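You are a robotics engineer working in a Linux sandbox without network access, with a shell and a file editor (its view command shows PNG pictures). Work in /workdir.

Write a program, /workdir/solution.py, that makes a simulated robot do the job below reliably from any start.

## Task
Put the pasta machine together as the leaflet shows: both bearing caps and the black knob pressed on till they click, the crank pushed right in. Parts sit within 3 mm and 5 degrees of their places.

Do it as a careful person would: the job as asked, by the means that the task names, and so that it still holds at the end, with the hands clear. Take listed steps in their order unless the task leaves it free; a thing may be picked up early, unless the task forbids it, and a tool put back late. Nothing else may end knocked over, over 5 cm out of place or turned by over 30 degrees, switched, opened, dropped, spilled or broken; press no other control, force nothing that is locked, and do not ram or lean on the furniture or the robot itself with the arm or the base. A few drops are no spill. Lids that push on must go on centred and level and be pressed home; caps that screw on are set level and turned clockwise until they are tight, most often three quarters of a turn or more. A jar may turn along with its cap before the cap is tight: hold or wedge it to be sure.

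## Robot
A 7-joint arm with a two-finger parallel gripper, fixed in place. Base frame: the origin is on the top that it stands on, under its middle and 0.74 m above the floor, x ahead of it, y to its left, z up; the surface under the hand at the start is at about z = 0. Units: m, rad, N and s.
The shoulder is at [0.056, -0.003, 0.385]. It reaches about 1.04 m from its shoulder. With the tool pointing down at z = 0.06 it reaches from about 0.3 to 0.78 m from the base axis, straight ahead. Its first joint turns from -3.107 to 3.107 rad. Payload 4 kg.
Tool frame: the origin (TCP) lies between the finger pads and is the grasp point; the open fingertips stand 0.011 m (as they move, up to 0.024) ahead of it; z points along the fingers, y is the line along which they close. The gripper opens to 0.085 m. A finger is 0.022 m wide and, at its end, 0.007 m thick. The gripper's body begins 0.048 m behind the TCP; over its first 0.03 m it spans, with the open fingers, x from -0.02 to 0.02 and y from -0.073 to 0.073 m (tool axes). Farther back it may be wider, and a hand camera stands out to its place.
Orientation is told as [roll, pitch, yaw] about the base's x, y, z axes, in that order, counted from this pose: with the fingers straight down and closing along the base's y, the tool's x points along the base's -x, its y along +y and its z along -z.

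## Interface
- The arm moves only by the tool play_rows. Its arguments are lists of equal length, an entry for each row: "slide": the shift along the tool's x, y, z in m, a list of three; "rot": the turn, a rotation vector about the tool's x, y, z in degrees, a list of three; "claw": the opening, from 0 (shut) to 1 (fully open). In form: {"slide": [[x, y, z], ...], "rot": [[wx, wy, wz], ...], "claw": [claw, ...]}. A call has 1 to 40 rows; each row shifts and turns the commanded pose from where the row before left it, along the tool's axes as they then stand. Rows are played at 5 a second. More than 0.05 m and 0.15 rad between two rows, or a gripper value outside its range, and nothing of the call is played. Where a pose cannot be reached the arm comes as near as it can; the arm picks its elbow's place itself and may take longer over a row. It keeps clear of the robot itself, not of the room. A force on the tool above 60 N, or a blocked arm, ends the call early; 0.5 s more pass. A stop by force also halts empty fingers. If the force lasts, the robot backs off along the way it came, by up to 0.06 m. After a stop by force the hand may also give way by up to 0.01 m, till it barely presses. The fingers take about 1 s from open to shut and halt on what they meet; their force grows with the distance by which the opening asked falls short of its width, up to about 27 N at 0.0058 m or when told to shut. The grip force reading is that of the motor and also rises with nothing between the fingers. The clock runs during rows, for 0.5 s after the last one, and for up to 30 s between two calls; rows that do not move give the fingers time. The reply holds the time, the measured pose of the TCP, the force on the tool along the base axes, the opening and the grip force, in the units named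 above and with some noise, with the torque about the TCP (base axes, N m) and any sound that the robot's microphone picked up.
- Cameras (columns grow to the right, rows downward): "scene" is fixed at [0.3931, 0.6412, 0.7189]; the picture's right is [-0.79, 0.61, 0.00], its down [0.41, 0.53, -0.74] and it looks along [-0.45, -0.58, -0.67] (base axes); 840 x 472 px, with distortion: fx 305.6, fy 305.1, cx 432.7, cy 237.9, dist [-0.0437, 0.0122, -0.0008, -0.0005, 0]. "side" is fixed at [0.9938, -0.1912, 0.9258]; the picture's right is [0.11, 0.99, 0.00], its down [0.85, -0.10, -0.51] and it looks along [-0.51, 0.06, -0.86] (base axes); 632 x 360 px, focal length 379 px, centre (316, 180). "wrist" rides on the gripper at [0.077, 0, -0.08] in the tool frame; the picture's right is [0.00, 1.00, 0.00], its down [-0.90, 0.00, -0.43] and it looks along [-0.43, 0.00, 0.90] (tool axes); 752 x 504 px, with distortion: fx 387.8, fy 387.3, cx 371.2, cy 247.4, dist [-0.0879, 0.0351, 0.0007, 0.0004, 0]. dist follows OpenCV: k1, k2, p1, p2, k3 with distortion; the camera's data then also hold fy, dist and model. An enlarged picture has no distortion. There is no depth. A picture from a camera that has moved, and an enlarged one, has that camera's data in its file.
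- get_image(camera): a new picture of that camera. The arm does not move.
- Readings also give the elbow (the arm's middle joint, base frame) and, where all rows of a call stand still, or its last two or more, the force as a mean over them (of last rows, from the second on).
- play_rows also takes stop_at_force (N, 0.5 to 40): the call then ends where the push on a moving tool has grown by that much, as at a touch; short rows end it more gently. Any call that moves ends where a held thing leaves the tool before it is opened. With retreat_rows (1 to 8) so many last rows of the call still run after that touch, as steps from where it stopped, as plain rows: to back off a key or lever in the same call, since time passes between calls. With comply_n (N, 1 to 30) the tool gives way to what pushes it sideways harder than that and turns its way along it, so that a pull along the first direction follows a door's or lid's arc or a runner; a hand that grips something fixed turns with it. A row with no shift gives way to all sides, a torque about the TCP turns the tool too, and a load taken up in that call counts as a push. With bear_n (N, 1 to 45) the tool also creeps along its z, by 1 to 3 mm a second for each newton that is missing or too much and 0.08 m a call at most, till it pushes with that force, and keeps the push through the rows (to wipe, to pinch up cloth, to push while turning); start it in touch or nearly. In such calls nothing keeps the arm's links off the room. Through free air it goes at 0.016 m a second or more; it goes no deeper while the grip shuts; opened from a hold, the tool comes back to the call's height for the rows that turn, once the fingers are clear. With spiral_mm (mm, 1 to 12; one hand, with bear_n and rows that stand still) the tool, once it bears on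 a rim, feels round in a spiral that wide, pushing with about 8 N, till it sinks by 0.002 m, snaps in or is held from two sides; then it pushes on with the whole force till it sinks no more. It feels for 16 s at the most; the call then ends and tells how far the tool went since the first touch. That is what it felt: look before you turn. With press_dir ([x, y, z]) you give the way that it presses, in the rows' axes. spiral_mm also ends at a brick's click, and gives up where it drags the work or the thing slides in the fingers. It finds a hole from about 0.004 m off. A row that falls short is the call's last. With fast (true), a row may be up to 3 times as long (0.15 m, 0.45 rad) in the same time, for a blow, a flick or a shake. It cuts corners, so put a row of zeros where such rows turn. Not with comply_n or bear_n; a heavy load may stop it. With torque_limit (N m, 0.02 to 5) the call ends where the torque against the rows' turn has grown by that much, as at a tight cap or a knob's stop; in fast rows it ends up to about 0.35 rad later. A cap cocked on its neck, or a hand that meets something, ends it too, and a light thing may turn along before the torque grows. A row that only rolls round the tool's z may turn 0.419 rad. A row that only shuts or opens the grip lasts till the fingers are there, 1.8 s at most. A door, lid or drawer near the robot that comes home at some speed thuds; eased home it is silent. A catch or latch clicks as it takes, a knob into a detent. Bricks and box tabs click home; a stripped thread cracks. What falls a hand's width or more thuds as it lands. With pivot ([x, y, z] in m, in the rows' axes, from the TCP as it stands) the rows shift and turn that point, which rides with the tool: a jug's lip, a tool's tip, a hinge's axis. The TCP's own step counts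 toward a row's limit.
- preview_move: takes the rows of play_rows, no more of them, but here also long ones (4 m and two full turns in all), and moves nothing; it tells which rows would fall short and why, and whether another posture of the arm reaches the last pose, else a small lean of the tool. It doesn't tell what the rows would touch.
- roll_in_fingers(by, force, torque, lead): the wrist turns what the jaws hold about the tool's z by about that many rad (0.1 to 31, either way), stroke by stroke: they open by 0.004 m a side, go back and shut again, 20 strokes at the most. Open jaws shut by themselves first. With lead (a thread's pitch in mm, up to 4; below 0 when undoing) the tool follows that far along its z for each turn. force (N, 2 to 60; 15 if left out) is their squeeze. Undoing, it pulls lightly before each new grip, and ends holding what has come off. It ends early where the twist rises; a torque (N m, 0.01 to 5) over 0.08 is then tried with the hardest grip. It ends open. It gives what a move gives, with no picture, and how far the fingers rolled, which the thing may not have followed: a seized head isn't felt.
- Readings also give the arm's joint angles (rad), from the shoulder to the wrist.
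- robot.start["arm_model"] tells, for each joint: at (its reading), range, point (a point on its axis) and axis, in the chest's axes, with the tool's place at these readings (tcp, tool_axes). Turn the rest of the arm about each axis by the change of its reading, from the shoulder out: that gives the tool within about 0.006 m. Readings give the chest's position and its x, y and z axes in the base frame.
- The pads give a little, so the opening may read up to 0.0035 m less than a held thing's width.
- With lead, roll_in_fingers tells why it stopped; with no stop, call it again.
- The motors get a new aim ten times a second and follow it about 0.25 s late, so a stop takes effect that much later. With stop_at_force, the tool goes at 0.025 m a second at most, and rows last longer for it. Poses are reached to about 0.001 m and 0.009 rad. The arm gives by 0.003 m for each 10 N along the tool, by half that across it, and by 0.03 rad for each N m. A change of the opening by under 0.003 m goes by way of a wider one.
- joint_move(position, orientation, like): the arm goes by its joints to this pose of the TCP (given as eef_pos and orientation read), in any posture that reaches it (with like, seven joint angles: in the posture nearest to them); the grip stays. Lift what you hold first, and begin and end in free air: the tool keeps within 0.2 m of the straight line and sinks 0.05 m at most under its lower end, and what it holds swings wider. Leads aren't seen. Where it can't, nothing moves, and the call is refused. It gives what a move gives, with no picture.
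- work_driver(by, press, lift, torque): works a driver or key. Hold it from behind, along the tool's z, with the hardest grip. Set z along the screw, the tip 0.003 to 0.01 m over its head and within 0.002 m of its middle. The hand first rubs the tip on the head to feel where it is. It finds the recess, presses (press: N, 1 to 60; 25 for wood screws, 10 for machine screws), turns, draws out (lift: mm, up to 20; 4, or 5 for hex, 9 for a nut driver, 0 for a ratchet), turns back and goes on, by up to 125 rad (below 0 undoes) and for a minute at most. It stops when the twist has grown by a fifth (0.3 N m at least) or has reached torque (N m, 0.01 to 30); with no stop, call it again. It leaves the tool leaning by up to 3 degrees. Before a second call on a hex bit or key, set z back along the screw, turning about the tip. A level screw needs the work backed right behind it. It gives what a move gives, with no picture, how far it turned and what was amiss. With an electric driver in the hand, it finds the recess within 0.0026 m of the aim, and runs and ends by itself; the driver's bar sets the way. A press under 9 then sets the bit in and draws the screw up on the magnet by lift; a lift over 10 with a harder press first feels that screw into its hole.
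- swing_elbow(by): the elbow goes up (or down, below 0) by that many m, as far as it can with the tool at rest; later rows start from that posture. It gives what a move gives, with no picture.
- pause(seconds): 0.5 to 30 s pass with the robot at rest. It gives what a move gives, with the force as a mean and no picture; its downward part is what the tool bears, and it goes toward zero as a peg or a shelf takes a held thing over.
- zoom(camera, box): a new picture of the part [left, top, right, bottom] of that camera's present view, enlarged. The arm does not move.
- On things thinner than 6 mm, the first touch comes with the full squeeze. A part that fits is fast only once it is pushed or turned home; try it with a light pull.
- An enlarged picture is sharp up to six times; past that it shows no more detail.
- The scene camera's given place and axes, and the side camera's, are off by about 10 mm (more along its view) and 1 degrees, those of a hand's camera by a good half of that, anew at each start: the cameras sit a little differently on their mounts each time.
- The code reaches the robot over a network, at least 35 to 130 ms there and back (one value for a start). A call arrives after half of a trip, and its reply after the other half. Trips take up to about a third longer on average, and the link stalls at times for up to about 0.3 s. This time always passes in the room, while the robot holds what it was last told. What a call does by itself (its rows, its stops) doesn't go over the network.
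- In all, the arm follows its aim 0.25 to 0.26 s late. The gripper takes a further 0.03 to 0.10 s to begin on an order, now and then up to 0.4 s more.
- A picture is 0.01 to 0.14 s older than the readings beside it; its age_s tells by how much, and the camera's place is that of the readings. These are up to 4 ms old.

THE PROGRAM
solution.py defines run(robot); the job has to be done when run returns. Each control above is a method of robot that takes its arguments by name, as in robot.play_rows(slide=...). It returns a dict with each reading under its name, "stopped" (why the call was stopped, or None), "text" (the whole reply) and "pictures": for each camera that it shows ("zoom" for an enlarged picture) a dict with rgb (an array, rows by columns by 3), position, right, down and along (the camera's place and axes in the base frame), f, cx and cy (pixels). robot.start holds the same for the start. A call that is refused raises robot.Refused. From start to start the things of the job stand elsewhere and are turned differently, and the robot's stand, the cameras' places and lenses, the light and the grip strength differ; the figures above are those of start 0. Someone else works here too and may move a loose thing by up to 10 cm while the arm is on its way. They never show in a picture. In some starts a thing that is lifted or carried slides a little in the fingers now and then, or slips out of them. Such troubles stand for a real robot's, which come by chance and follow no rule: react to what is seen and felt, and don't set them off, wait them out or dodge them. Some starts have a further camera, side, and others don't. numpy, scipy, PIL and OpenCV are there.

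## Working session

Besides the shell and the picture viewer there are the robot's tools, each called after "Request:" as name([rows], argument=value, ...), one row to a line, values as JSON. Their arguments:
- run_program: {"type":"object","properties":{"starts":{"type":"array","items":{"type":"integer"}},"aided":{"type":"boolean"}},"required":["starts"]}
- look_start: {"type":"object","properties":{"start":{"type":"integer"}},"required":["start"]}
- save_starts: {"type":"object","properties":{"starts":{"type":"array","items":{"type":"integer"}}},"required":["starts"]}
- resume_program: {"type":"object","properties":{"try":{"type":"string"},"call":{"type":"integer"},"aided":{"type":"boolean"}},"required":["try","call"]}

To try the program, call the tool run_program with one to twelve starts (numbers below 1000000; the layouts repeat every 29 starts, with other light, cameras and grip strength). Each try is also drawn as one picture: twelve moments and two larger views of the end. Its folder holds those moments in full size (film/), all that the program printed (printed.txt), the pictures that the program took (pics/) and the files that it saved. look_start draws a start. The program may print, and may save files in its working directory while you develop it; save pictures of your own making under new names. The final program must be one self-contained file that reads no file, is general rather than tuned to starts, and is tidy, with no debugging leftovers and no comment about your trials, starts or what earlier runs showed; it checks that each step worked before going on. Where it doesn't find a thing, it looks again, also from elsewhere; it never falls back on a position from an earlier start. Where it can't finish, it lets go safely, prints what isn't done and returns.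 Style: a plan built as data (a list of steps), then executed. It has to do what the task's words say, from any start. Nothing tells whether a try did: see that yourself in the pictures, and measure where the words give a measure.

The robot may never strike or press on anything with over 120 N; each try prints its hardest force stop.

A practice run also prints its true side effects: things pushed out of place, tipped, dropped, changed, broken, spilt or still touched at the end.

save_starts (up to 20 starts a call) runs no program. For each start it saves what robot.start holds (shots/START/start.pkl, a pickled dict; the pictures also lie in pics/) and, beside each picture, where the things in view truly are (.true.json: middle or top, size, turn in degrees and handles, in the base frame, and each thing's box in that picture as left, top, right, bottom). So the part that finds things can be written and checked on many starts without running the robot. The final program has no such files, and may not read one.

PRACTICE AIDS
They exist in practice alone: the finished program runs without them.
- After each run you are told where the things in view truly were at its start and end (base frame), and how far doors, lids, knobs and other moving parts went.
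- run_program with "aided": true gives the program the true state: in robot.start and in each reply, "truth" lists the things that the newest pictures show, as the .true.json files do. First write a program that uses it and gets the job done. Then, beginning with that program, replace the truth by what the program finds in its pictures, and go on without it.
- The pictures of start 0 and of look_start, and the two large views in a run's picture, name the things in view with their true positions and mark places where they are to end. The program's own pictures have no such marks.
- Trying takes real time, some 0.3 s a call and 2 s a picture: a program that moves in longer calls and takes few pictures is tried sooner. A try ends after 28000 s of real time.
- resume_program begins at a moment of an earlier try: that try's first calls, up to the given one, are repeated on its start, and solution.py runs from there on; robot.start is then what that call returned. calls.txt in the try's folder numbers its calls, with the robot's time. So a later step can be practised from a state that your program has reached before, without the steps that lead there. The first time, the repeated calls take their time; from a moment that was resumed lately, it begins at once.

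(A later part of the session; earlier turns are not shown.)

View /workdir/tmp/a.png

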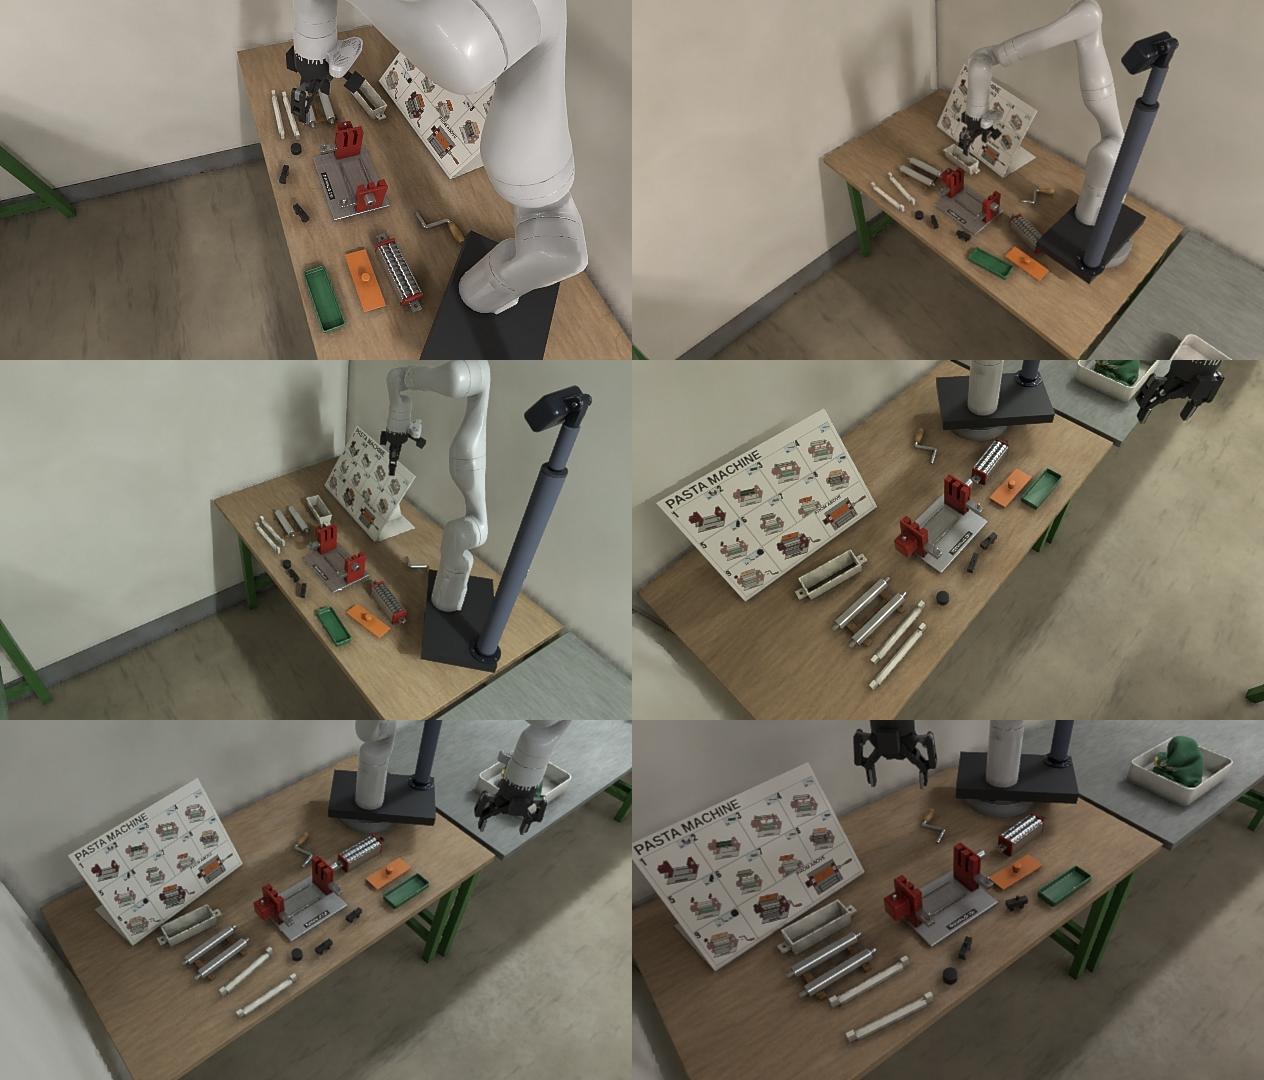

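```bash
cd /workdir; ls; ls dev tmp runs; cat dev/base.py; cat dev/geo.py
```

```text
dev
pics
runs
shots
solution.py
start0
tmp
dev:
base.py
e1.py
e2.py
e3.py
fitshape.py
geo.py
shapes.py

runs:
003_start5
004_start0
005_start0
006_start0
007_start0

tmp:
a.png
b.png
ba.py
c.png
err.py
fitparts.py
fitparts2.py
frame_fit.pkl
frame_fit2.pkl
hand.py
he0.pkl
leaf.png
leaf.py
m0.png
m15.png
mont.py
o_cap.png
o_crank.png
o_hopper.png
o_knob.png
o_lid.png
o_noodle.png
o_roller.png
o_scraper.png
o_tray.png
p0.png
p1.png
p2.png
parts_fit.pkl
parts_fit2.pkl
sheet.py
sift.pkl
tri.py
truth.py
import numpy as np, cv2, pickle, time
from scipy.spatial.transform import Rotation as Rot
np.set_printoptions(precision=4,suppress=True,linewidth=200)
R0=np.diag([-1.,1,-1])
def Rz(a): return Rot.from_euler('z',a).as_matrix()
def pose_of(r): return np.array(r['eef_pos'],float), Rot.from_euler('xyz',r['orientation']).as_matrix()@R0
class Arm:
    def __init__(s,robot):
        s.robot=robot; s.r=robot.start; s.claw=1.0; s.log=[]
    def pose(s): return pose_of(s.r)
    def rows(s,path,step=0.03,turn=0.13):
        p,R=s.pose(); sl=[];ro=[]
        for p1,R1 in path:
            w=Rot.from_matrix(R.T@R1).as_rotvec()
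            n=max(1,int(np.ceil(max(np.linalg.norm(p1-p)/step,np.linalg.norm(w)/turn))))
            d=(p1-p)/n; dR=Rot.from_rotvec(w/n).as_matrix()
            for i in range(n):
                sl.append([float(v) for v in R.T@d]); ro.append([float(v) for v in np.degrees(w/n)]); R=R@dR
            p=p1
        return sl,ro
    def move(s,*path,step=0.03,**kw):
        sl,ro=s.rows(path,step)
        for i in range(0,len(sl),40):
            s.r=s.robot.play_rows(slide=sl[i:i+40],rot=ro[i:i+40],claw=[s.claw]*len(sl[i:i+40]),**kw)
            if s.r['stopped']: print('STOP',s.r['stopped']); break
        p,R=s.pose()
        return p-path[-1][0], Rot.from_matrix(R@path[-1][1].T).as_rotvec()
    def grip(s,c,n=1):
        s.claw=c
        s.r=s.robot.play_rows(slide=[[0,0,0]]*n,rot=[[0,0,0]]*n,claw=[c]*n); return s.r
    def shot(s,tag,pts=None,cam='wrist',full=True):
        if full:
            r=s.robot.get_image(camera=cam); s.pic=r['pictures'][cam]
            s.log.append((tag,'full',s.pose(),s.pic))
        if pts is not None:
            c=s.pic; C=np.array([c['right'],c['down'],c['along']]); q=(np.array(pts)-c['position'])@C.T
            u=q[:,:2]/q[:,2:]*c['f']+[c['cx'],c['cy']]
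            H,W=c['rgb'].shape[:2]
            box=[max(0,int(u[:,0].min())),max(0,int(u[:,1].min())),min(W,int(u[:,0].max())),min(H,int(u[:,1].max()))]
            try:
                r=s.robot.zoom(camera=cam,box=box); s.log.append((tag,'zoom',s.pose(),r['pictures']['zoom']))
            except s.robot.Refused as e: print('zoom refused',e)
    def save(s,name='log.pkl'): pickle.dump(s.log,open(name,'wb'))
CAM_P=np.array([0.0761,0.0007,-0.0797])
CAM_R=np.array([[0,1,0],[-0.9022,0,-0.4313],[-0.4313,0,0.9022]]).T
def view(target,az,tilt,dist):
    "camera looks at target from azimuth az, tilt from vertical; tool x (camera side) points to az"
    d=np.array([np.cos(az),np.sin(az),0])
    along=-d*np.sin(tilt)+np.array([0,0,-1.])*np.cos(tilt)
    right=np.array([-np.sin(az),np.cos(az),0])*-1
    down=np.cross(along,right)
    R=np.array([right,down,along]).T@CAM_R.T
    U,_,V=np.linalg.svd(R); R=U@V
    return np.array(target)-along*dist-R@CAM_P,R
def corners(c,size,yaw):
    g=np.array([[x,y,z] for x in(-.5,.5) for y in(-.5,.5) for z in(-.5,.5)])*size
    return g@Rz(yaw).T+c
import numpy as np, cv2
from scipy.spatial import ConvexHull
from scipy.spatial.transform import Rotation as Rot

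def box(x0,x1,y0,y1,z0,z1,r=0.0):
    c=np.array([[x,y,z] for x in (x0,x1) for y in (y0,y1) for z in (z0,z1)],float)
    if not r: return c
    s=np.sign(c-c.mean(0))
    fan=np.array([[i,j,k] for i in range(5) for j in range(5) for k in range(5) if i+j+k==4],float)
    fan/=np.linalg.norm(fan,axis=1)[:,None]
    return (c[:,None]+r*s[:,None]*(fan-1)).reshape(-1,3)
def ring(axis,a,b,at,r,n=24):
    t=np.arange(n)*2*np.pi/n
    return np.insert(np.c_[a+r*np.cos(t),b+r*np.sin(t)],axis,at,axis=1)
def rod(axis,a,b,*profile,n=24):
    return np.vstack([ring(axis,a,b,at,r,n) for at,r in profile])

class Model:
    def __init__(s,solids,marks=()):
        V=[];E=[];P1=[];P2=[];sharp=[];own=[];planes=[];n=0
        for k,pts in enumerate(solids):
            pts=pts*1e-3; h=ConvexHull(pts); eq=h.equations
            planes.append(eq[np.unique(eq.round(5),axis=0,return_index=True)[1]])
            for f in range(len(eq)):
                for j,g in enumerate(h.neighbors[f]):
                    c=eq[f,:3]@eq[g,:3]
                    if g>f and c<0.9999:
                        E.append(np.delete(h.simplices[f],j)+n);P1.append(eq[f]);P2.append(eq[g]);sharp.append(c<0.8);own.append(k)
            V.append(pts); n+=len(pts)
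        for pts,normal in marks:
            pts=pts*1e-3; eq=np.r_[normal,-pts[0]@normal]
            for i in range(len(pts)):
                E.append([n+i,n+(i+1)%len(pts)]);P1.append(eq);P2.append(eq);sharp.append(True);own.append(-1)
            V.append(pts); n+=len(pts)
        s.V=np.vstack(V);s.E=np.array(E);s.P1=np.array(P1);s.P2=np.array(P2);s.sharp=np.array(sharp);s.own=np.array(own);s.planes=planes
    def hidden(s,eye,X,own=None,gap=4e-4):
        d=X-eye; end=1-gap/np.linalg.norm(d,axis=1); out=np.zeros(len(X),bool)
        for k,P in enumerate(s.planes):
            a=P[:,:3]@eye+P[:,3]+1e-5; b=d@P[:,:3].T
            with np.errstate(divide='ignore',invalid='ignore'): t=-a/b
            t0=np.where(b<0,t,0).max(1); t1=np.where(b>=0,t,np.inf).min(1)
            hit=t0<np.minimum(t1,end)
            out|=hit if own is None else hit&(own!=k)
        return out
    def samples(s,eye,step):
        f1=s.P1@np.r_[eye,1]>0; f2=s.P2@np.r_[eye,1]>0
        e=np.flatnonzero((f1^f2)|(f1&f2&s.sharp))
        ln=np.linalg.norm(s.V[s.E[e,0]]-s.V[s.E[e,1]],axis=1)
        cum=np.cumsum(ln); at=np.arange(step/2,cum[-1],step); i=np.searchsorted(cum,at)
        t=1-(cum[i]-at)/ln[i]; e=e[i]
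        X=s.V[s.E[e,0]]*(1-t[:,None])+s.V[s.E[e,1]]*t[:,None]
        ok=~s.hidden(eye,X,s.own[e])
        return e[ok],t[ok],(f1^f2)[e][ok]
def verts(solids,marks=()): return np.vstack(list(solids)+[m[0] for m in marks])*1e-3
def orth(M):
    U,_,W=np.linalg.svd(M); return U@W
class Cam:
    def __init__(s,c,he=np.zeros(6),off=-0.5):
        s.R0=orth(np.array([c['right'],c['down'],c['along']]).T); s.o0=np.array(c['position'])
        s.o=s.o0+s.R0@he[:3]; s.R=s.R0@Rot.from_rotvec(he[3:]).as_matrix()
        s.f=np.array([c['f'],c.get('fy',c['f'])]); s.c=np.array([c['cx'],c['cy']])+off; s.dist=c.get('dist'); s.rgb=c['rgb']
        s.img=cv2.GaussianBlur(np.sqrt(c['rgb'].astype(np.float32)*255),(0,0),0.8)
    def pix(s,q):
        n=q[:,:2]/np.maximum(q[:,2:],1e-3)
        if s.dist is not None:
            k1,k2,p1,p2,k3=s.dist; x,y=n.T; r=np.minimum(x*x+y*y,2.5); g=1+r*(k1+r*(k2+r*k3))
            n=np.c_[x*g+2*p1*x*y+p2*(r+2*x*x),y*g+p1*(r+2*y*y)+2*p2*x*y]
        return n*s.f+s.c
    def project(s,X): return s.pix((X-s.o)@s.R)
def seek(cam,u,n,reach,prior=None):
    "offset of the edge along n"
    s=np.arange(-reach-1,reach+1.01,0.5); t=np.c_[-n[:,1],n[:,0]]
    prof=0
    for a in (-2,-1,0,1,2):
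        g=(u+a*t)[:,None]+s[None,:,None]*n[:,None]
        prof=prof+cv2.remap(cam.img,g[...,0].astype(np.float32),g[...,1].astype(np.float32),cv2.INTER_LINEAR,borderMode=cv2.BORDER_REPLICATE)/5
    g=np.linalg.norm(prof[:,2:]-prof[:,:-2],axis=2); s=s[1:-1]
    peak=(g[:,1:-1]>=g[:,:-2])&(g[:,1:-1]>g[:,2:])
    sc=np.where(peak,g[:,1:-1],0)*np.exp(-0.5*(s[1:-1]/(prior or reach*0.6))**2)
    j=sc.argmax(1)+1; i=np.arange(len(u)); a,b,c=g[i,j-1],g[i,j],g[i,j+1]
    off=s[j]+0.25*(a-c)/np.minimum(a-2*b+c,-1e-6)
    return np.where(sc.max(1)>0,off,0),np.where(sc.max(1)>0,b,0)
```

```bash
cd /workdir; cat dev/shapes.py; cat dev/fitshape.py; cat tmp/truth.py; cat tmp/sheet.py
```

```text
from geo import *
X,Y,Z=0,1,2
def frame(p):
    g=type('P',(),p); S=[];M=[]
    S.append(box(-g.px,g.px,g.py0,g.py1,g.z0,g.pz,g.pr))
    for s in (-1,1):
        S.append(box(s*g.xi,s*g.xo,-g.yo,g.yo,g.pz,g.zf))
        for a,b in ((-g.yo,-g.s1),(-g.s0,g.s0),(g.s1,g.yo)):
            S.append(box(s*g.xi,s*g.xo,a,b,g.zf,g.zt))
        S.append(box(s*g.bi,s*g.bo,-g.by,g.by,g.pz-2,g.bz,g.br))
        S.append(box(s*g.ai,s*g.ao,g.ay,-g.yo,g.az0,g.az1))
        S.append(rod(Z,s*g.nx,g.ny,(g.az1,g.nr),(g.nz-g.nc,g.nr),(g.nz,g.nr-g.nd)))
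        S.append(box(-g.rx,g.rx,s*g.r0,s*g.r1,g.pz-1,g.rz,g.rr))
    S.append(box(g.kx,-g.bo+2,-g.ky,g.ky,g.kz0,g.kz1,g.kr))
    S.append(rod(Z,g.sx,g.sy,(g.kz1,g.sr),(g.sz-g.sc,g.sr),(g.sz,g.sr-g.sd)))
    S.append(rod(X,g.cy,g.cz,(g.bo,g.cr),(g.cx-g.cc,g.cr),(g.cx,g.cr-g.cc)))
    M.append((ring(X,g.cy,g.cz,g.cx,g.hr),[1,0,0]))
    M.append((np.array([[-g.lx,g.l0,g.lz],[g.lx,g.l0,g.lz],[g.lx,g.l1,g.lz],[-g.lx,g.l1,g.lz]]),[0,0,1]))
    return S,M
FRAME=dict(px=104,py0=-100,py1=60,z0=0,pz=8,pr=1.5,xi=77,xo=92,yo=35.6,zf=66,s0=8.2,s1=18.9,zt=114,bi=92.5,bo=100,by=37,bz=115,br=2.5,
  ai=80,ao=99,ay=-84,az0=54,az1=64,nx=89,ny=-72,nr=4,nz=82,nc=2,nd=1.5,rx=60,r0=29.5,r1=33.5,rz=12,rr=1,kx=-142,ky=21,kz0=52,kz1=94,kr=3,
  sx=-125.5,sy=0,sr=4,sz=104,sc=2,sd=1.5,cy=-13.5,cz=95,cr=13,cx=126,cc=1,hr=5,lx=45,l0=-92,l1=-78,lz=8.2)
def G_(p): return type('P',(),p)
def tray(p):
    g=G_(p); S=[box(-g.x+1,g.x-1,-g.y+1,g.y-1,0,g.f)]
    for s in (-1,1):
        S.append(box(-g.x+g.c,g.x-g.c,s*(g.y-g.w),s*g.y,g.z0,g.z,g.r)); S.append(box(s*(g.x-g.w),s*g.x,-g.y+g.c,g.y-g.c,g.z0,g.z,g.r))
    S[0]=box(-g.x+g.w,g.x-g.w,-g.y+g.w,g.y-g.w,0,g.f)
    return S,[]
TRAY=dict(x=74,y=28,z=20,w=2.5,c=3,r=1,f=2.5,z0=0.5)
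def lid(p):
    g=G_(p)
    return [box(-g.x,g.x,-g.y,g.y,g.z0,g.z1),box(-g.ux,g.ux,-g.uy,g.uy,0,g.z0),rod(Z,0,0,(g.z1,g.nr),(g.nz,g.nr)),rod(Z,0,0,(g.nz,g.nr),(g.hz,g.hr),(g.tz-g.tc,g.hr),(g.tz,g.hr-g.tc))],[]
LID=dict(x=73,y=28,z0=6,z1=9,ux=68,uy=24,nr=7,nz=17,hz=20,hr=10,tz=33,tc=2)
def cap(p):
    g=G_(p); S=[box(-g.x,g.x,-g.y,g.y,g.z0,g.z1,g.r),rod(Z,0,0,(g.z1,g.pr),(g.pz-g.pc,g.pr),(g.pz,g.pr-g.pd))]
    for s in (-1,1): S.append(np.vstack([box(-g.lx,g.lx,s*g.l0,s*g.l1,g.lc,g.z0),box(-g.lx+g.le,g.lx-g.le,s*(g.l0+g.ld),s*(g.l1-g.ld),0,g.lc)]))
    return S,[]
CAP=dict(x=8,y=27,z0=13,z1=28,r=1,pr=4,pz=42,pc=2.5,pd=1.5,lx=7,l0=8.5,l1=18.5,lc=2,ld=1.5,le=0.3)
def knob(p):
    g=G_(p); return [rod(Z,0,0,(0,g.r),(g.z-g.c,g.r),(g.z,g.r-g.c))],[]
KNOB=dict(r=15.6,z=20,c=1)
def scraper(p):
    g=G_(p); S=[np.vstack([box(-g.x,g.x,-g.y,g.y,0,g.z0),box(-g.x,g.x,-g.ty,g.ty,0,g.z1)]),box(-g.bi,g.bi,-g.ny,g.ny,g.nz0,g.nz)]
    for s in (-1,1): S.append(np.vstack([box(s*g.bi,s*g.bo,-g.by,g.by,g.c,g.bz),box(s*g.bi,s*(g.bo-g.e),-g.by+g.d,g.by-g.d,0,g.c)]))
    return S,[]
SCRAPER=dict(x=74,y=8,z0=10,z1=15,ty=2,bi=77.5,bo=91,by=5,bz=24,c=2,d=1.5,e=0.2,ny=4.5,nz=10,nz0=1)
def roller(p):
    g=G_(p); return [rod(X,0,0,(-g.x,g.r-g.c),(-g.x+g.c,g.r),(g.x-g.c,g.r),(g.x,g.r-g.c))]+[rod(X,0,0,(s*g.x,g.j),(s*(g.e-g.d),g.j),(s*g.e,g.j-g.f)) for s in (-1,1)],[]
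ROLLER=dict(x=75,r=12.5,c=0.5,j=5,e=91,d=2,f=1.3)
def hopper(p):
    g=G_(p); S=[];M=[]
    for s in (-1,1):
        S.append(np.array([[x,s*(y-w),z] for x in (-g.x+g.w,g.x-g.w) for y,z in ((g.y0,0),(g.y1,g.z)) for w in (0,g.w)]))
        S.append(np.array([[s*(g.x-w),k*y,z] for k in (-1,1) for y,z in ((g.y0,0),(g.y1,g.z)) for w in (0,g.w)]))
        S.append(box(s*g.x,s*g.ex,-g.ey,g.ey,g.e0,g.e1)); M.append((ring(Z,s*g.hx,0,g.e1,g.hr),[0,0,1]))
    return S,M
HOPPER=dict(x=72.5,y0=18,y1=27,z=46,w=2.6,ex=95,ey=12,e0=14,e1=20,hx=84.5,hr=4.6)
def noodle(p):
    g=G_(p); S=[box(-g.x0,g.x0,-g.y+g.w,g.y-g.w,0,g.cz)];M=[]
    for s in (-1,1):
        S.append(box(s*g.x0,s*g.x1,-g.ry,g.ry,0,g.rz,g.rr)); S.append(box(-g.x0-1,g.x0+1,s*(g.y-g.w),s*g.y,g.z0,g.z))
        S.append(box(s*g.x1,s*g.ex,-g.ey,g.ey,g.e0,g.e1)); M.append((ring(Z,s*g.hx,0,g.e1,g.hr),[0,0,1]))
    return S,M
NOODLE=dict(x0=70,x1=78,ry=24,rz=51,rr=2.5,y=24,w=2.5,z=46,z0=1,cz=35,ex=100,ey=11,e0=20,e1=28,hx=89,hr=4.6)
def crank(p):
    "tip at the origin, shaft along +x, arm along +y"
    g=G_(p)
    def elbow(cx,cy,a0,a1):
        return np.vstack([(ring(Y,g.b,0,0,g.r,16)@Rot.from_euler('z',a,degrees=True).as_matrix().T)+[cx,cy,0] for a in (a0,a1)])
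    S=[rod(X,0,0,(0,g.r-g.d),(g.c,g.r),(g.ax-g.b,g.r)),rod(Y,g.ax,0,(g.b,g.r),(g.ay-g.b,g.r)),rod(X,g.ay,0,(g.ax+g.b,g.r),(g.h0+1,g.r))]
    S+=[elbow(g.ax-g.b,g.b,a,a+30) for a in (-90,-60,-30)]+[elbow(g.ax+g.b,g.ay-g.b,a,a+30) for a in (90,120,150)]
    S.append(rod(X,g.ay,0,(g.h0,g.r0),(g.h1,g.r1),(g.h2-g.hc,g.r2),(g.h2,g.r2-g.hc)))
    return S,[]
CRANK=dict(r=5,d=1.2,c=2,ax=56,ay=69,b=6,h0=67,r0=8,h1=100,r1=11,h2=126,r2=9.5,hc=2.5)
import sys,pickle; sys.path.insert(0,'/workdir/dev')
from shapes import *
np.set_printoptions(precision=4,suppress=True,linewidth=200)
L5=pickle.load(open('/workdir/runs/005_start0/log.pkl','rb')); L6=pickle.load(open('/workdir/runs/006_start0/log.pkl','rb'))
he=pickle.load(open('/workdir/tmp/he0.pkl','rb'))
FM=np.zeros((504,752),np.uint8); cv2.fillPoly(FM,[np.array([[0,420],[130,380],[195,318],[245,318],[245,504],[0,504]]),np.array([[752,420],[620,380],[540,318],[488,318],[488,504],[752,504]])],1)
def groups(L,key):
    G=[]
    for i,(tag,k,pose,c) in enumerate(L):
        if k=='full': G.append([tag,pose,c,[]])
        else: G[-1][3].append((i,c))
    return [g for g in G if key in g[0]]
def fit(shape,p,G,T,fixed=(),reaches=(3,2,1.5,1,1,0.7,0.7,0.5,0.5),step=0.0015,sig=(0.0007,0.002),he=he,freez=False):
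    "reach in mm. T: object pose (R,t); every view has its own small correction"
    names=[k for k in p if k not in fixed]; p=dict(p); p0=dict(p)
    cams=[[Cam(c,he) for i,c in g[3]] for g in G]; full=[Cam(g[2],he) for g in G]
    R,t=T; D=[(np.eye(3),np.zeros(3)) for g in G]; n=len(names); N=n+6+6*len(G)
    for it,reach in enumerate(reaches):
        S,M=shape(p); m=Model(S,M); V=m.V
        dV=np.array([(verts(*shape({**p,k:p[k]+1e-3}))-V)/1e-6 for k in names]).reshape(n,len(V),3)
        H=np.zeros((N,N)); b=np.zeros(N); allr=[]
        for gi,cs in enumerate(cams):
            Rg,tg=R@D[gi][0],t+R@D[gi][1]
            eye=(cs[0].o-tg)@Rg; e,tt,sil=m.samples(eye,step); a_,b_=m.E[e].T
            Xl=V[a_]*(1-tt[:,None])+V[b_]*tt[:,None]; dirs=V[b_]-V[a_]; dirs/=np.linalg.norm(dirs,axis=1)[:,None]
            Xw=Xl@Rg.T+tg; uf=full[gi].project(Xw).astype(int).clip(0,[751,503]); free=FM[uf[:,1],uf[:,0]]==0
            for c in cs:
                u=c.project(Xw); h,w=c.rgb.shape[:2]
                ok=free&(u>8).all(1)&(u[:,0]<w-8)&(u[:,1]<h-8)
                if ok.sum()<5: continue
                J=np.stack([(c.project(Xw[ok]+1e-5*Rg[:,k])-u[ok])/1e-5 for k in range(3)],2)
                tg2=np.einsum('nij,nj->ni',J,dirs[ok]); nr=np.c_[-tg2[:,1],tg2[:,0]]; nr/=np.linalg.norm(nr,axis=1)[:,None]+1e-9
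                scale=c.f[0]/np.linalg.norm(eye)/1000
                off,g=seek(c,u[ok],nr,max(1.5,round(reach*scale*2)/2))
                Jn=np.einsum('ni,nij->nj',nr,J)/scale/1000; r=off/scale/1000
                wt=np.minimum(g/8,1)**2/(1+(r/(reach*0.0003))**2)/0.0004**2*min(1,scale/4)
                dX=dV[:,a_[ok]]*(1-tt[ok,None])+dV[:,b_[ok]]*tt[ok,None]
                A6=np.c_[Jn,np.cross(Xl[ok],Jn)]
                A=np.c_[np.einsum('knj,nj->nk',dX,Jn),A6,A6]; ix=np.r_[:n+6,n+6+6*gi:n+12+6*gi]
                H[np.ix_(ix,ix)]+=A.T@(A*wt[:,None]); b[ix]+=A.T@(wt*r); allr.append(r[g>8])
        for gi in range(len(G)):
            # prior on the camera's own error: shift and turn about the camera
            eye=(cams[gi][0].o-t)@R; K=np.eye(6); K[:3,3:]=-np.array([[0,-eye[2],eye[1]],[eye[2],0,-eye[0]],[-eye[1],eye[0],0]])
            W=K.T@np.diag([1/sig[0]**2]*3+[1/sig[1]**2]*3)@K*20; ix=np.r_[n+6+6*gi:n+12+6*gi]
            H[np.ix_(ix,ix)]+=W; b[ix]-=W@np.r_[D[gi][1],Rot.from_matrix(D[gi][0]).as_rotvec()]
        for i,k in enumerate(names):
            w=1/0.0005**2*(30 if it<2 else 1); H[i,i]+=w; b[i]-=w*(p[k]-p0[k])*1e-3
        for k in range(6): H[n+k,n+k]+=1e2
        if freez: H[n+3,n+3]+=1e12;H[n+4,n+4]+=1e12
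        x=np.linalg.solve(H,b)
        for i,k in enumerate(names): p[k]+=x[i]*1e3
        t=t+R@x[n:n+3]; R=R@Rot.from_rotvec(x[n+3:n+6]).as_matrix()
        D=[(D[i][0]@Rot.from_rotvec(x[n+9+6*i:n+12+6*i]).as_matrix(),D[i][1]+x[n+6+6*i:n+9+6*i]) for i in range(len(G))]
    print('median mm',np.median(np.abs(np.concatenate(allr)))*1e3,'pose',t,Rot.from_matrix(R).as_euler('xyz',degrees=True))
    print(', '.join(f'{k}={v:.1f}' for k,v in p.items()))
    return p,[(R@d[0],t+R@d[1]) for d in D],cams,(R,t)
def overlay(shape,p,poses,cams,picks,name='/workdir/tmp/a.png'):
    m=Model(*shape(p)); ims=[]
    for gi,ci in picks:
        c=cams[gi][ci]; R,t=poses[gi]; eye=(c.o-t)@R; e,tt,sil=m.samples(eye,0.0012)
        Xl=m.V[m.E[e,0]]*(1-tt[:,None])+m.V[m.E[e,1]]*tt[:,None]; u=c.project(Xl@R.T+t)
        im=(255*(c.rgb[:503,:,::-1]/255.)**0.65).astype(np.uint8).copy()
        for q in u:
            if np.abs(q).max()<2000: cv2.circle(im,tuple((q*16).astype(int)),12,(0,255,0),-1,cv2.LINE_AA,4)
        ims.append(im)
    while len(ims)%2: ims.append(ims[0]*0)
    cv2.imwrite(name,np.vstack([np.hstack(ims[i:i+2]) for i in range(0,len(ims),2)]))
def Rz(a): return Rot.from_euler('z',a,degrees=True).as_matrix()
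if __name__=='__main__':
    G=groups(L5,'frame'); R=Rz(135); t=np.array([0.455,-0.172,0])+R@[0.008,0.019,0]
    p,poses,cams,T=fit(frame,FRAME,G,(R,t),fixed=('z0',),step=0.002)
    pickle.dump((p,poses,T),open('/workdir/tmp/frame_fit.pkl','wb'))
    overlay(frame,p,poses,cams,[(5,1),(13,2),(11,1),(11,2),(8,1),(16,2)])
import json, numpy as np, glob
def truth(s):
    th=[]
    for f in glob.glob(f'/workdir/shots/{s}/pics/*.true.json'):
        for t in json.load(open(f))['things']:
            if not any(t['name']==u['name'] and t.get('centre')==u.get('centre') for u in th): th.append(t)
    return th
if __name__=='__main__':
    from collections import defaultdict
    R=defaultdict(list)
    for s in range(29):
        th=truth(s)
        fr=[t for t in th if t['name']=='pasta machine frame'][0]
        a=np.radians(fr['yaw']); c,sn=np.cos(a),np.sin(a)
        M=np.array([[c,sn],[-sn,c]])
        print(s,fr['centre'],fr['yaw'],fr['size'],'robot in frame',(M@(np.array([0.06,0])-fr['centre'][:2])).round(3), len(th))
        for t in th:
            if 'centre' not in t: print(t); continue
            p=M@(np.array(t['centre'][:2])-fr['centre'][:2])
            R[t['name']].append([*p,t['centre'][2],(t['yaw']-fr['yaw']+180)%360-180,t['tilt'],np.hypot(t['centre'][0]-0.06,t['centre'][1]),*t['size']])
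    np.set_printoptions(precision=3,suppress=True,linewidth=200)
    for k,v in R.items():
        v=np.array(v); print(k,len(v)); print('  min',v.min(0)); print('  max',v.max(0)); print('  yaws',np.sort(v[:,3]).astype(int))
import pickle, numpy as np, cv2, sys
L=pickle.load(open(sys.argv[1],'rb')); idx=[int(a) for a in sys.argv[2:]]
ims=[]
for i in idx:
    im=L[i][3]['rgb'][:503,:752,::-1]
    im=(255*(im/255.)**0.65).astype(np.uint8).copy()
    im=cv2.copyMakeBorder(im,0,503-im.shape[0],0,752-im.shape[1],0)
    cv2.putText(im,f'{i} {L[i][0]}',(5,20),0,0.6,(0,255,255),2); ims.append(im)
while len(ims)%2: ims.append(ims[0]*0)
cv2.imwrite('tmp/a.png',np.vstack([np.hstack(ims[i:i+2]) for i in range(0,len(ims),2)]))
```

View /workdir/start0/pics/000_scene.png

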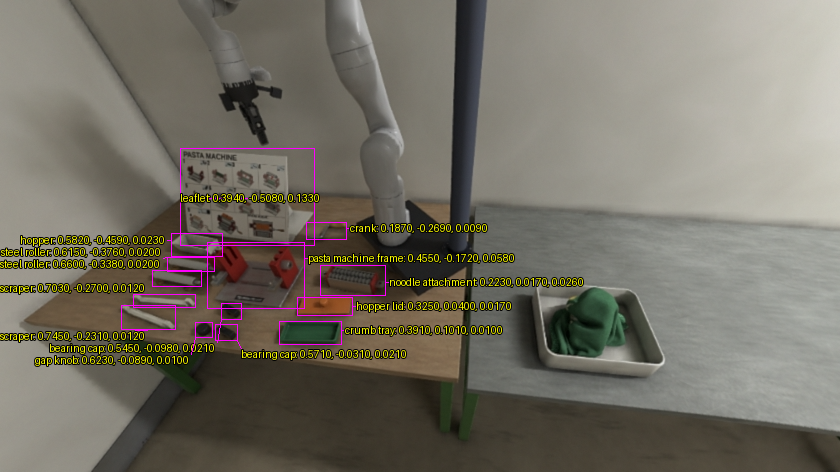

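View /workdir/start0/pics/000_side.png

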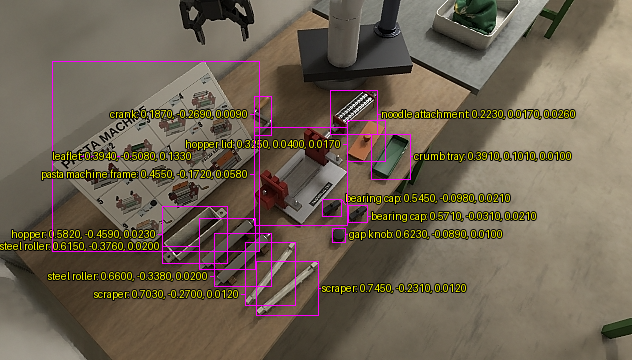

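View /workdir/tmp/leaf.png

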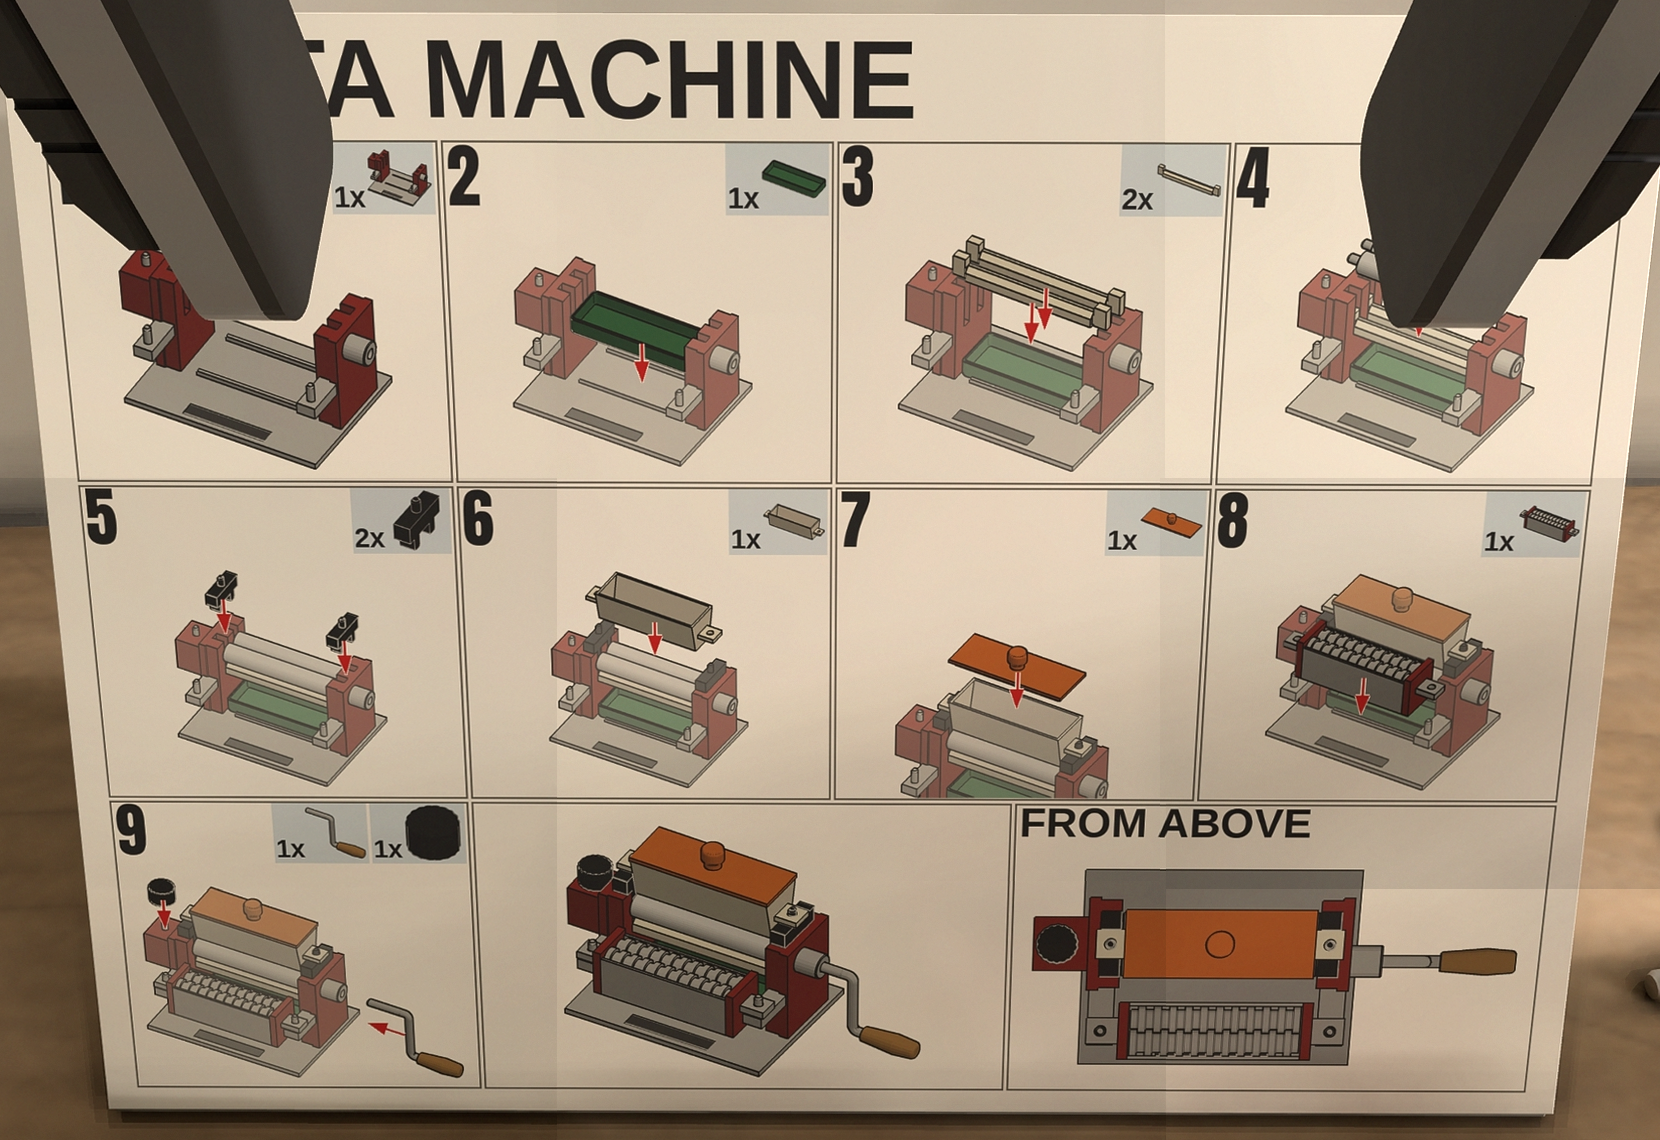

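```bash
cd /workdir; python3 tmp/truth.py; python3 - <<'E'
import pickle
for r in ('005','006','007'):
    L=pickle.load(open(f'runs/{r}_start0/log.pkl','rb'))
    print(r,[(i,l[0]) for i,l in enumerate(L) if l[1]=='full'])
print(pickle.load(open('tmp/frame_fit2.pkl','rb'))[0])
P=pickle.load(open('tmp/parts_fit2.pkl','rb'))
for k,v in P.items(): print(k,{a:round(b,1) for a,b in v[0].items()})
E
```

```text
0 [0.455, -0.172, 0.058] 135.0 [0.268, 0.16, 0.115] robot in frame [0.401 0.158] 14
1 [0.455, -0.173, 0.058] 135.0 [0.268, 0.16, 0.115] robot in frame [0.402 0.157] 14
2 [0.455, -0.172, 0.058] 135.0 [0.268, 0.16, 0.115] robot in frame [0.401 0.158] 14
3 [0.455, -0.173, 0.058] 135.0 [0.268, 0.16, 0.115] robot in frame [0.402 0.157] 13
4 [0.455, -0.172, 0.058] 135.0 [0.268, 0.16, 0.115] robot in frame [0.401 0.158] 13
5 [0.455, -0.173, 0.058] 135.0 [0.268, 0.16, 0.115] robot in frame [0.402 0.157] 13
6 [0.444, 0.2, 0.058] -180.0 [0.268, 0.16, 0.115] robot in frame [0.384 0.2  ] 15
005 [(0, 'frame 200 25'), (4, 'frame 225 0'), (8, 'frame 225 25'), (12, 'frame 225 45'), (16, 'frame 270 30'), (20, 'frame 315 0'), (24, 'frame 315 25'), (28, 'frame 315 50'), (32, 'frame 360 35'), (36, 'frame 405 0'), (40, 'frame 405 25'), (44, 'frame 405 55'), (48, 'frame 450 40'), (52, 'frame 480 45'), (56, 'frame 495 0'), (60, 'frame 495 25'), (64, 'frame 495 55')]
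006 [(0, 'crank 225 0'), (2, 'crank 270 25'), (4, 'crank 315 0'), (6, 'crank 315 40'), (8, 'crank 360 25'), (10, 'crank 405 40'), (12, 'noodle 400 55'), (16, 'noodle 400 25'), (20, 'noodle 400 0'), (24, 'noodle 360 30'), (28, 'noodle 310 50'), (32, 'noodle 310 10'), (36, 'lid 323 0'), (40, 'lid 323 50'), (44, 'lid 370 40'), (48, 'lid 413 0'), (52, 'lid 413 60'), (56, 'tray 412 60'), (60, 'tray 412 25'), (64, 'tray 412 0'), (68, 'tray 370 30'), (72, 'tray 322 0'), (76, 'tray 322 55'), (80, 'cap 300 0'), (82, 'cap 300 55'), (84, 'cap 345 55'), (86, 'cap 390 0'), (88, 'cap 390 30'), (90, 'cap 390 68'), (92, 'cap 440 50'), (94, 'knob 400 65'), (96, 'knob 400 30'), (98, 'knob 400 0'), (100, 'knob 330 50'), (102, 'scraper 304 0'), (106, 'scraper 350 10'), (110, 'scraper 394 0'), (114, 'scraper 394 25'), (118, 'scraper 394 50'), (122, 'scraper 440 45'), (126, 'scraper 484 45'), (130, 'roller 470 45'), (134, 'roller 440 30'), (138, 'roller 400 0'), (142, 'roller 400 40'), (146, 'roller 310 0'), (150, 'hopper 350 10'), (154, 'hopper 399 0'), (158, 'hopper 399 25'), (162, 'hopper 399 50'), (166, 'hopper 440 40'), (170, 'fingers 1'), (172, 'fingers 0.7'), (174, 'fingers 0.5'), (176, 'fingers 0.3'), (178, 'fingers 0.15'), (180, 'fingers 0'), (182, 'hand side'), (184, 'hand scene')]
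007 [(0, 'hover'), (1, 'hover'), (2, 'hover'), (3, 'hover'), (4, 'hover'), (5, 'hover'), (6, 'hover'), (7, 'hover'), (8, 'hand 0'), (10, 'hand 0'), (12, 'hand -45'), (14, 'hand -45'), (16, 'hand -90'), (18, 'hand -90'), (20, 'hand 45'), (22, 'hand 45'), (24, 'stand'), (26, 'stand'), (28, 'stand wrist'), (29, 'stand wrist'), (30, 'stand wrist')]
{'px': np.float64(104.9095893607745), 'py0': np.float64(-99.72949013358136), 'py1': np.float64(59.68808957901752), 'z0': 0, 'pz': np.float64(8.130483232490885), 'pr': np.float64(2.662152705089736), 'xi': np.float64(76.22342864517614), 'xo': np.float64(92.1133080666155), 'yo': np.float64(35.750602702973254), 'zf': np.float64(64.11405461806505), 's0': np.float64(8.130282539080156), 's1': np.float64(18.86805717322547), 'zt': np.float64(112.65600336847575), 'bi': np.float64(91.75189633073626), 'bo': np.float64(101.0408567341848), 'by': np.float64(37.89632942876932), 'bz': np.float64(112.89964638964857), 'br': np.float64(3.2289344740002113), 'ai': np.float64(79.3728394061622), 'ao': np.float64(98.78627727011333), 'ay': np.float64(-83.8536860349022), 'az0': np.float64(50.94526111590072), 'az1': np.float64(62.91386949170734), 'nx': np.float64(89.02083145628858), 'ny': np.float64(-72.04554188257869), 'nr': np.float64(3.9734203128477175), 'nz': np.float64(80.84110956342319), 'nc': np.float64(1.884618173146305), 'nd': np.float64(1.1074946166043054), 'rx': np.float64(60.077335138271955), 'r0': np.float64(29.396270892667022), 'r1': np.float64(33.03302266601862), 'rz': np.float64(9.958399317890926), 'rr': np.float64(1.171409070885604), 'kx': np.float64(-142.54179791795593), 'ky': np.float64(21.583297989101453), 'kz0': np.float64(48.04208421344107), 'kz1': np.float64(92.61742091368542), 'kr': np.float64(3.513783306802663), 'sx': np.float64(-124.96972791184261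), 'sy': np.float64(0.052711638342012375), 'sr': np.float64(3.9996736218976907), 'sz': np.float64(104.63744157827598), 'sc': np.float64(1.575015815808304), 'sd': np.float64(0.9686725299365846), 'cy': np.float64(-13.529106586276923), 'cz': np.float64(93.1727853741019), 'cr': np.float64(12.944071248315895), 'cx': np.float64(124.90384391955644), 'cc': np.float64(0.7084778566492711), 'hr': np.float64(5.250002582823992), 'lx': np.float64(44.97382567480308), 'l0': np.float64(-93.06147831567993), 'l1': np.float64(-77.23884102362332), 'lz': np.float64(7.9783509010057045)}Traceback (most recent call last):
  File "/workdir/tmp/truth.py", line 13, in <module>
    fr=[t for t in th if t['name']=='pasta machine frame'][0]
       ~~~~~~~~~~~~~~~~~~~~~~~~~~~~~~~~~~~~~~~~~~~~~~~~~~~^^^
IndexError: list index out of range
Traceback (most recent call last):
  File "<stdin>", line 7, in <module>
KeyError: 0
```

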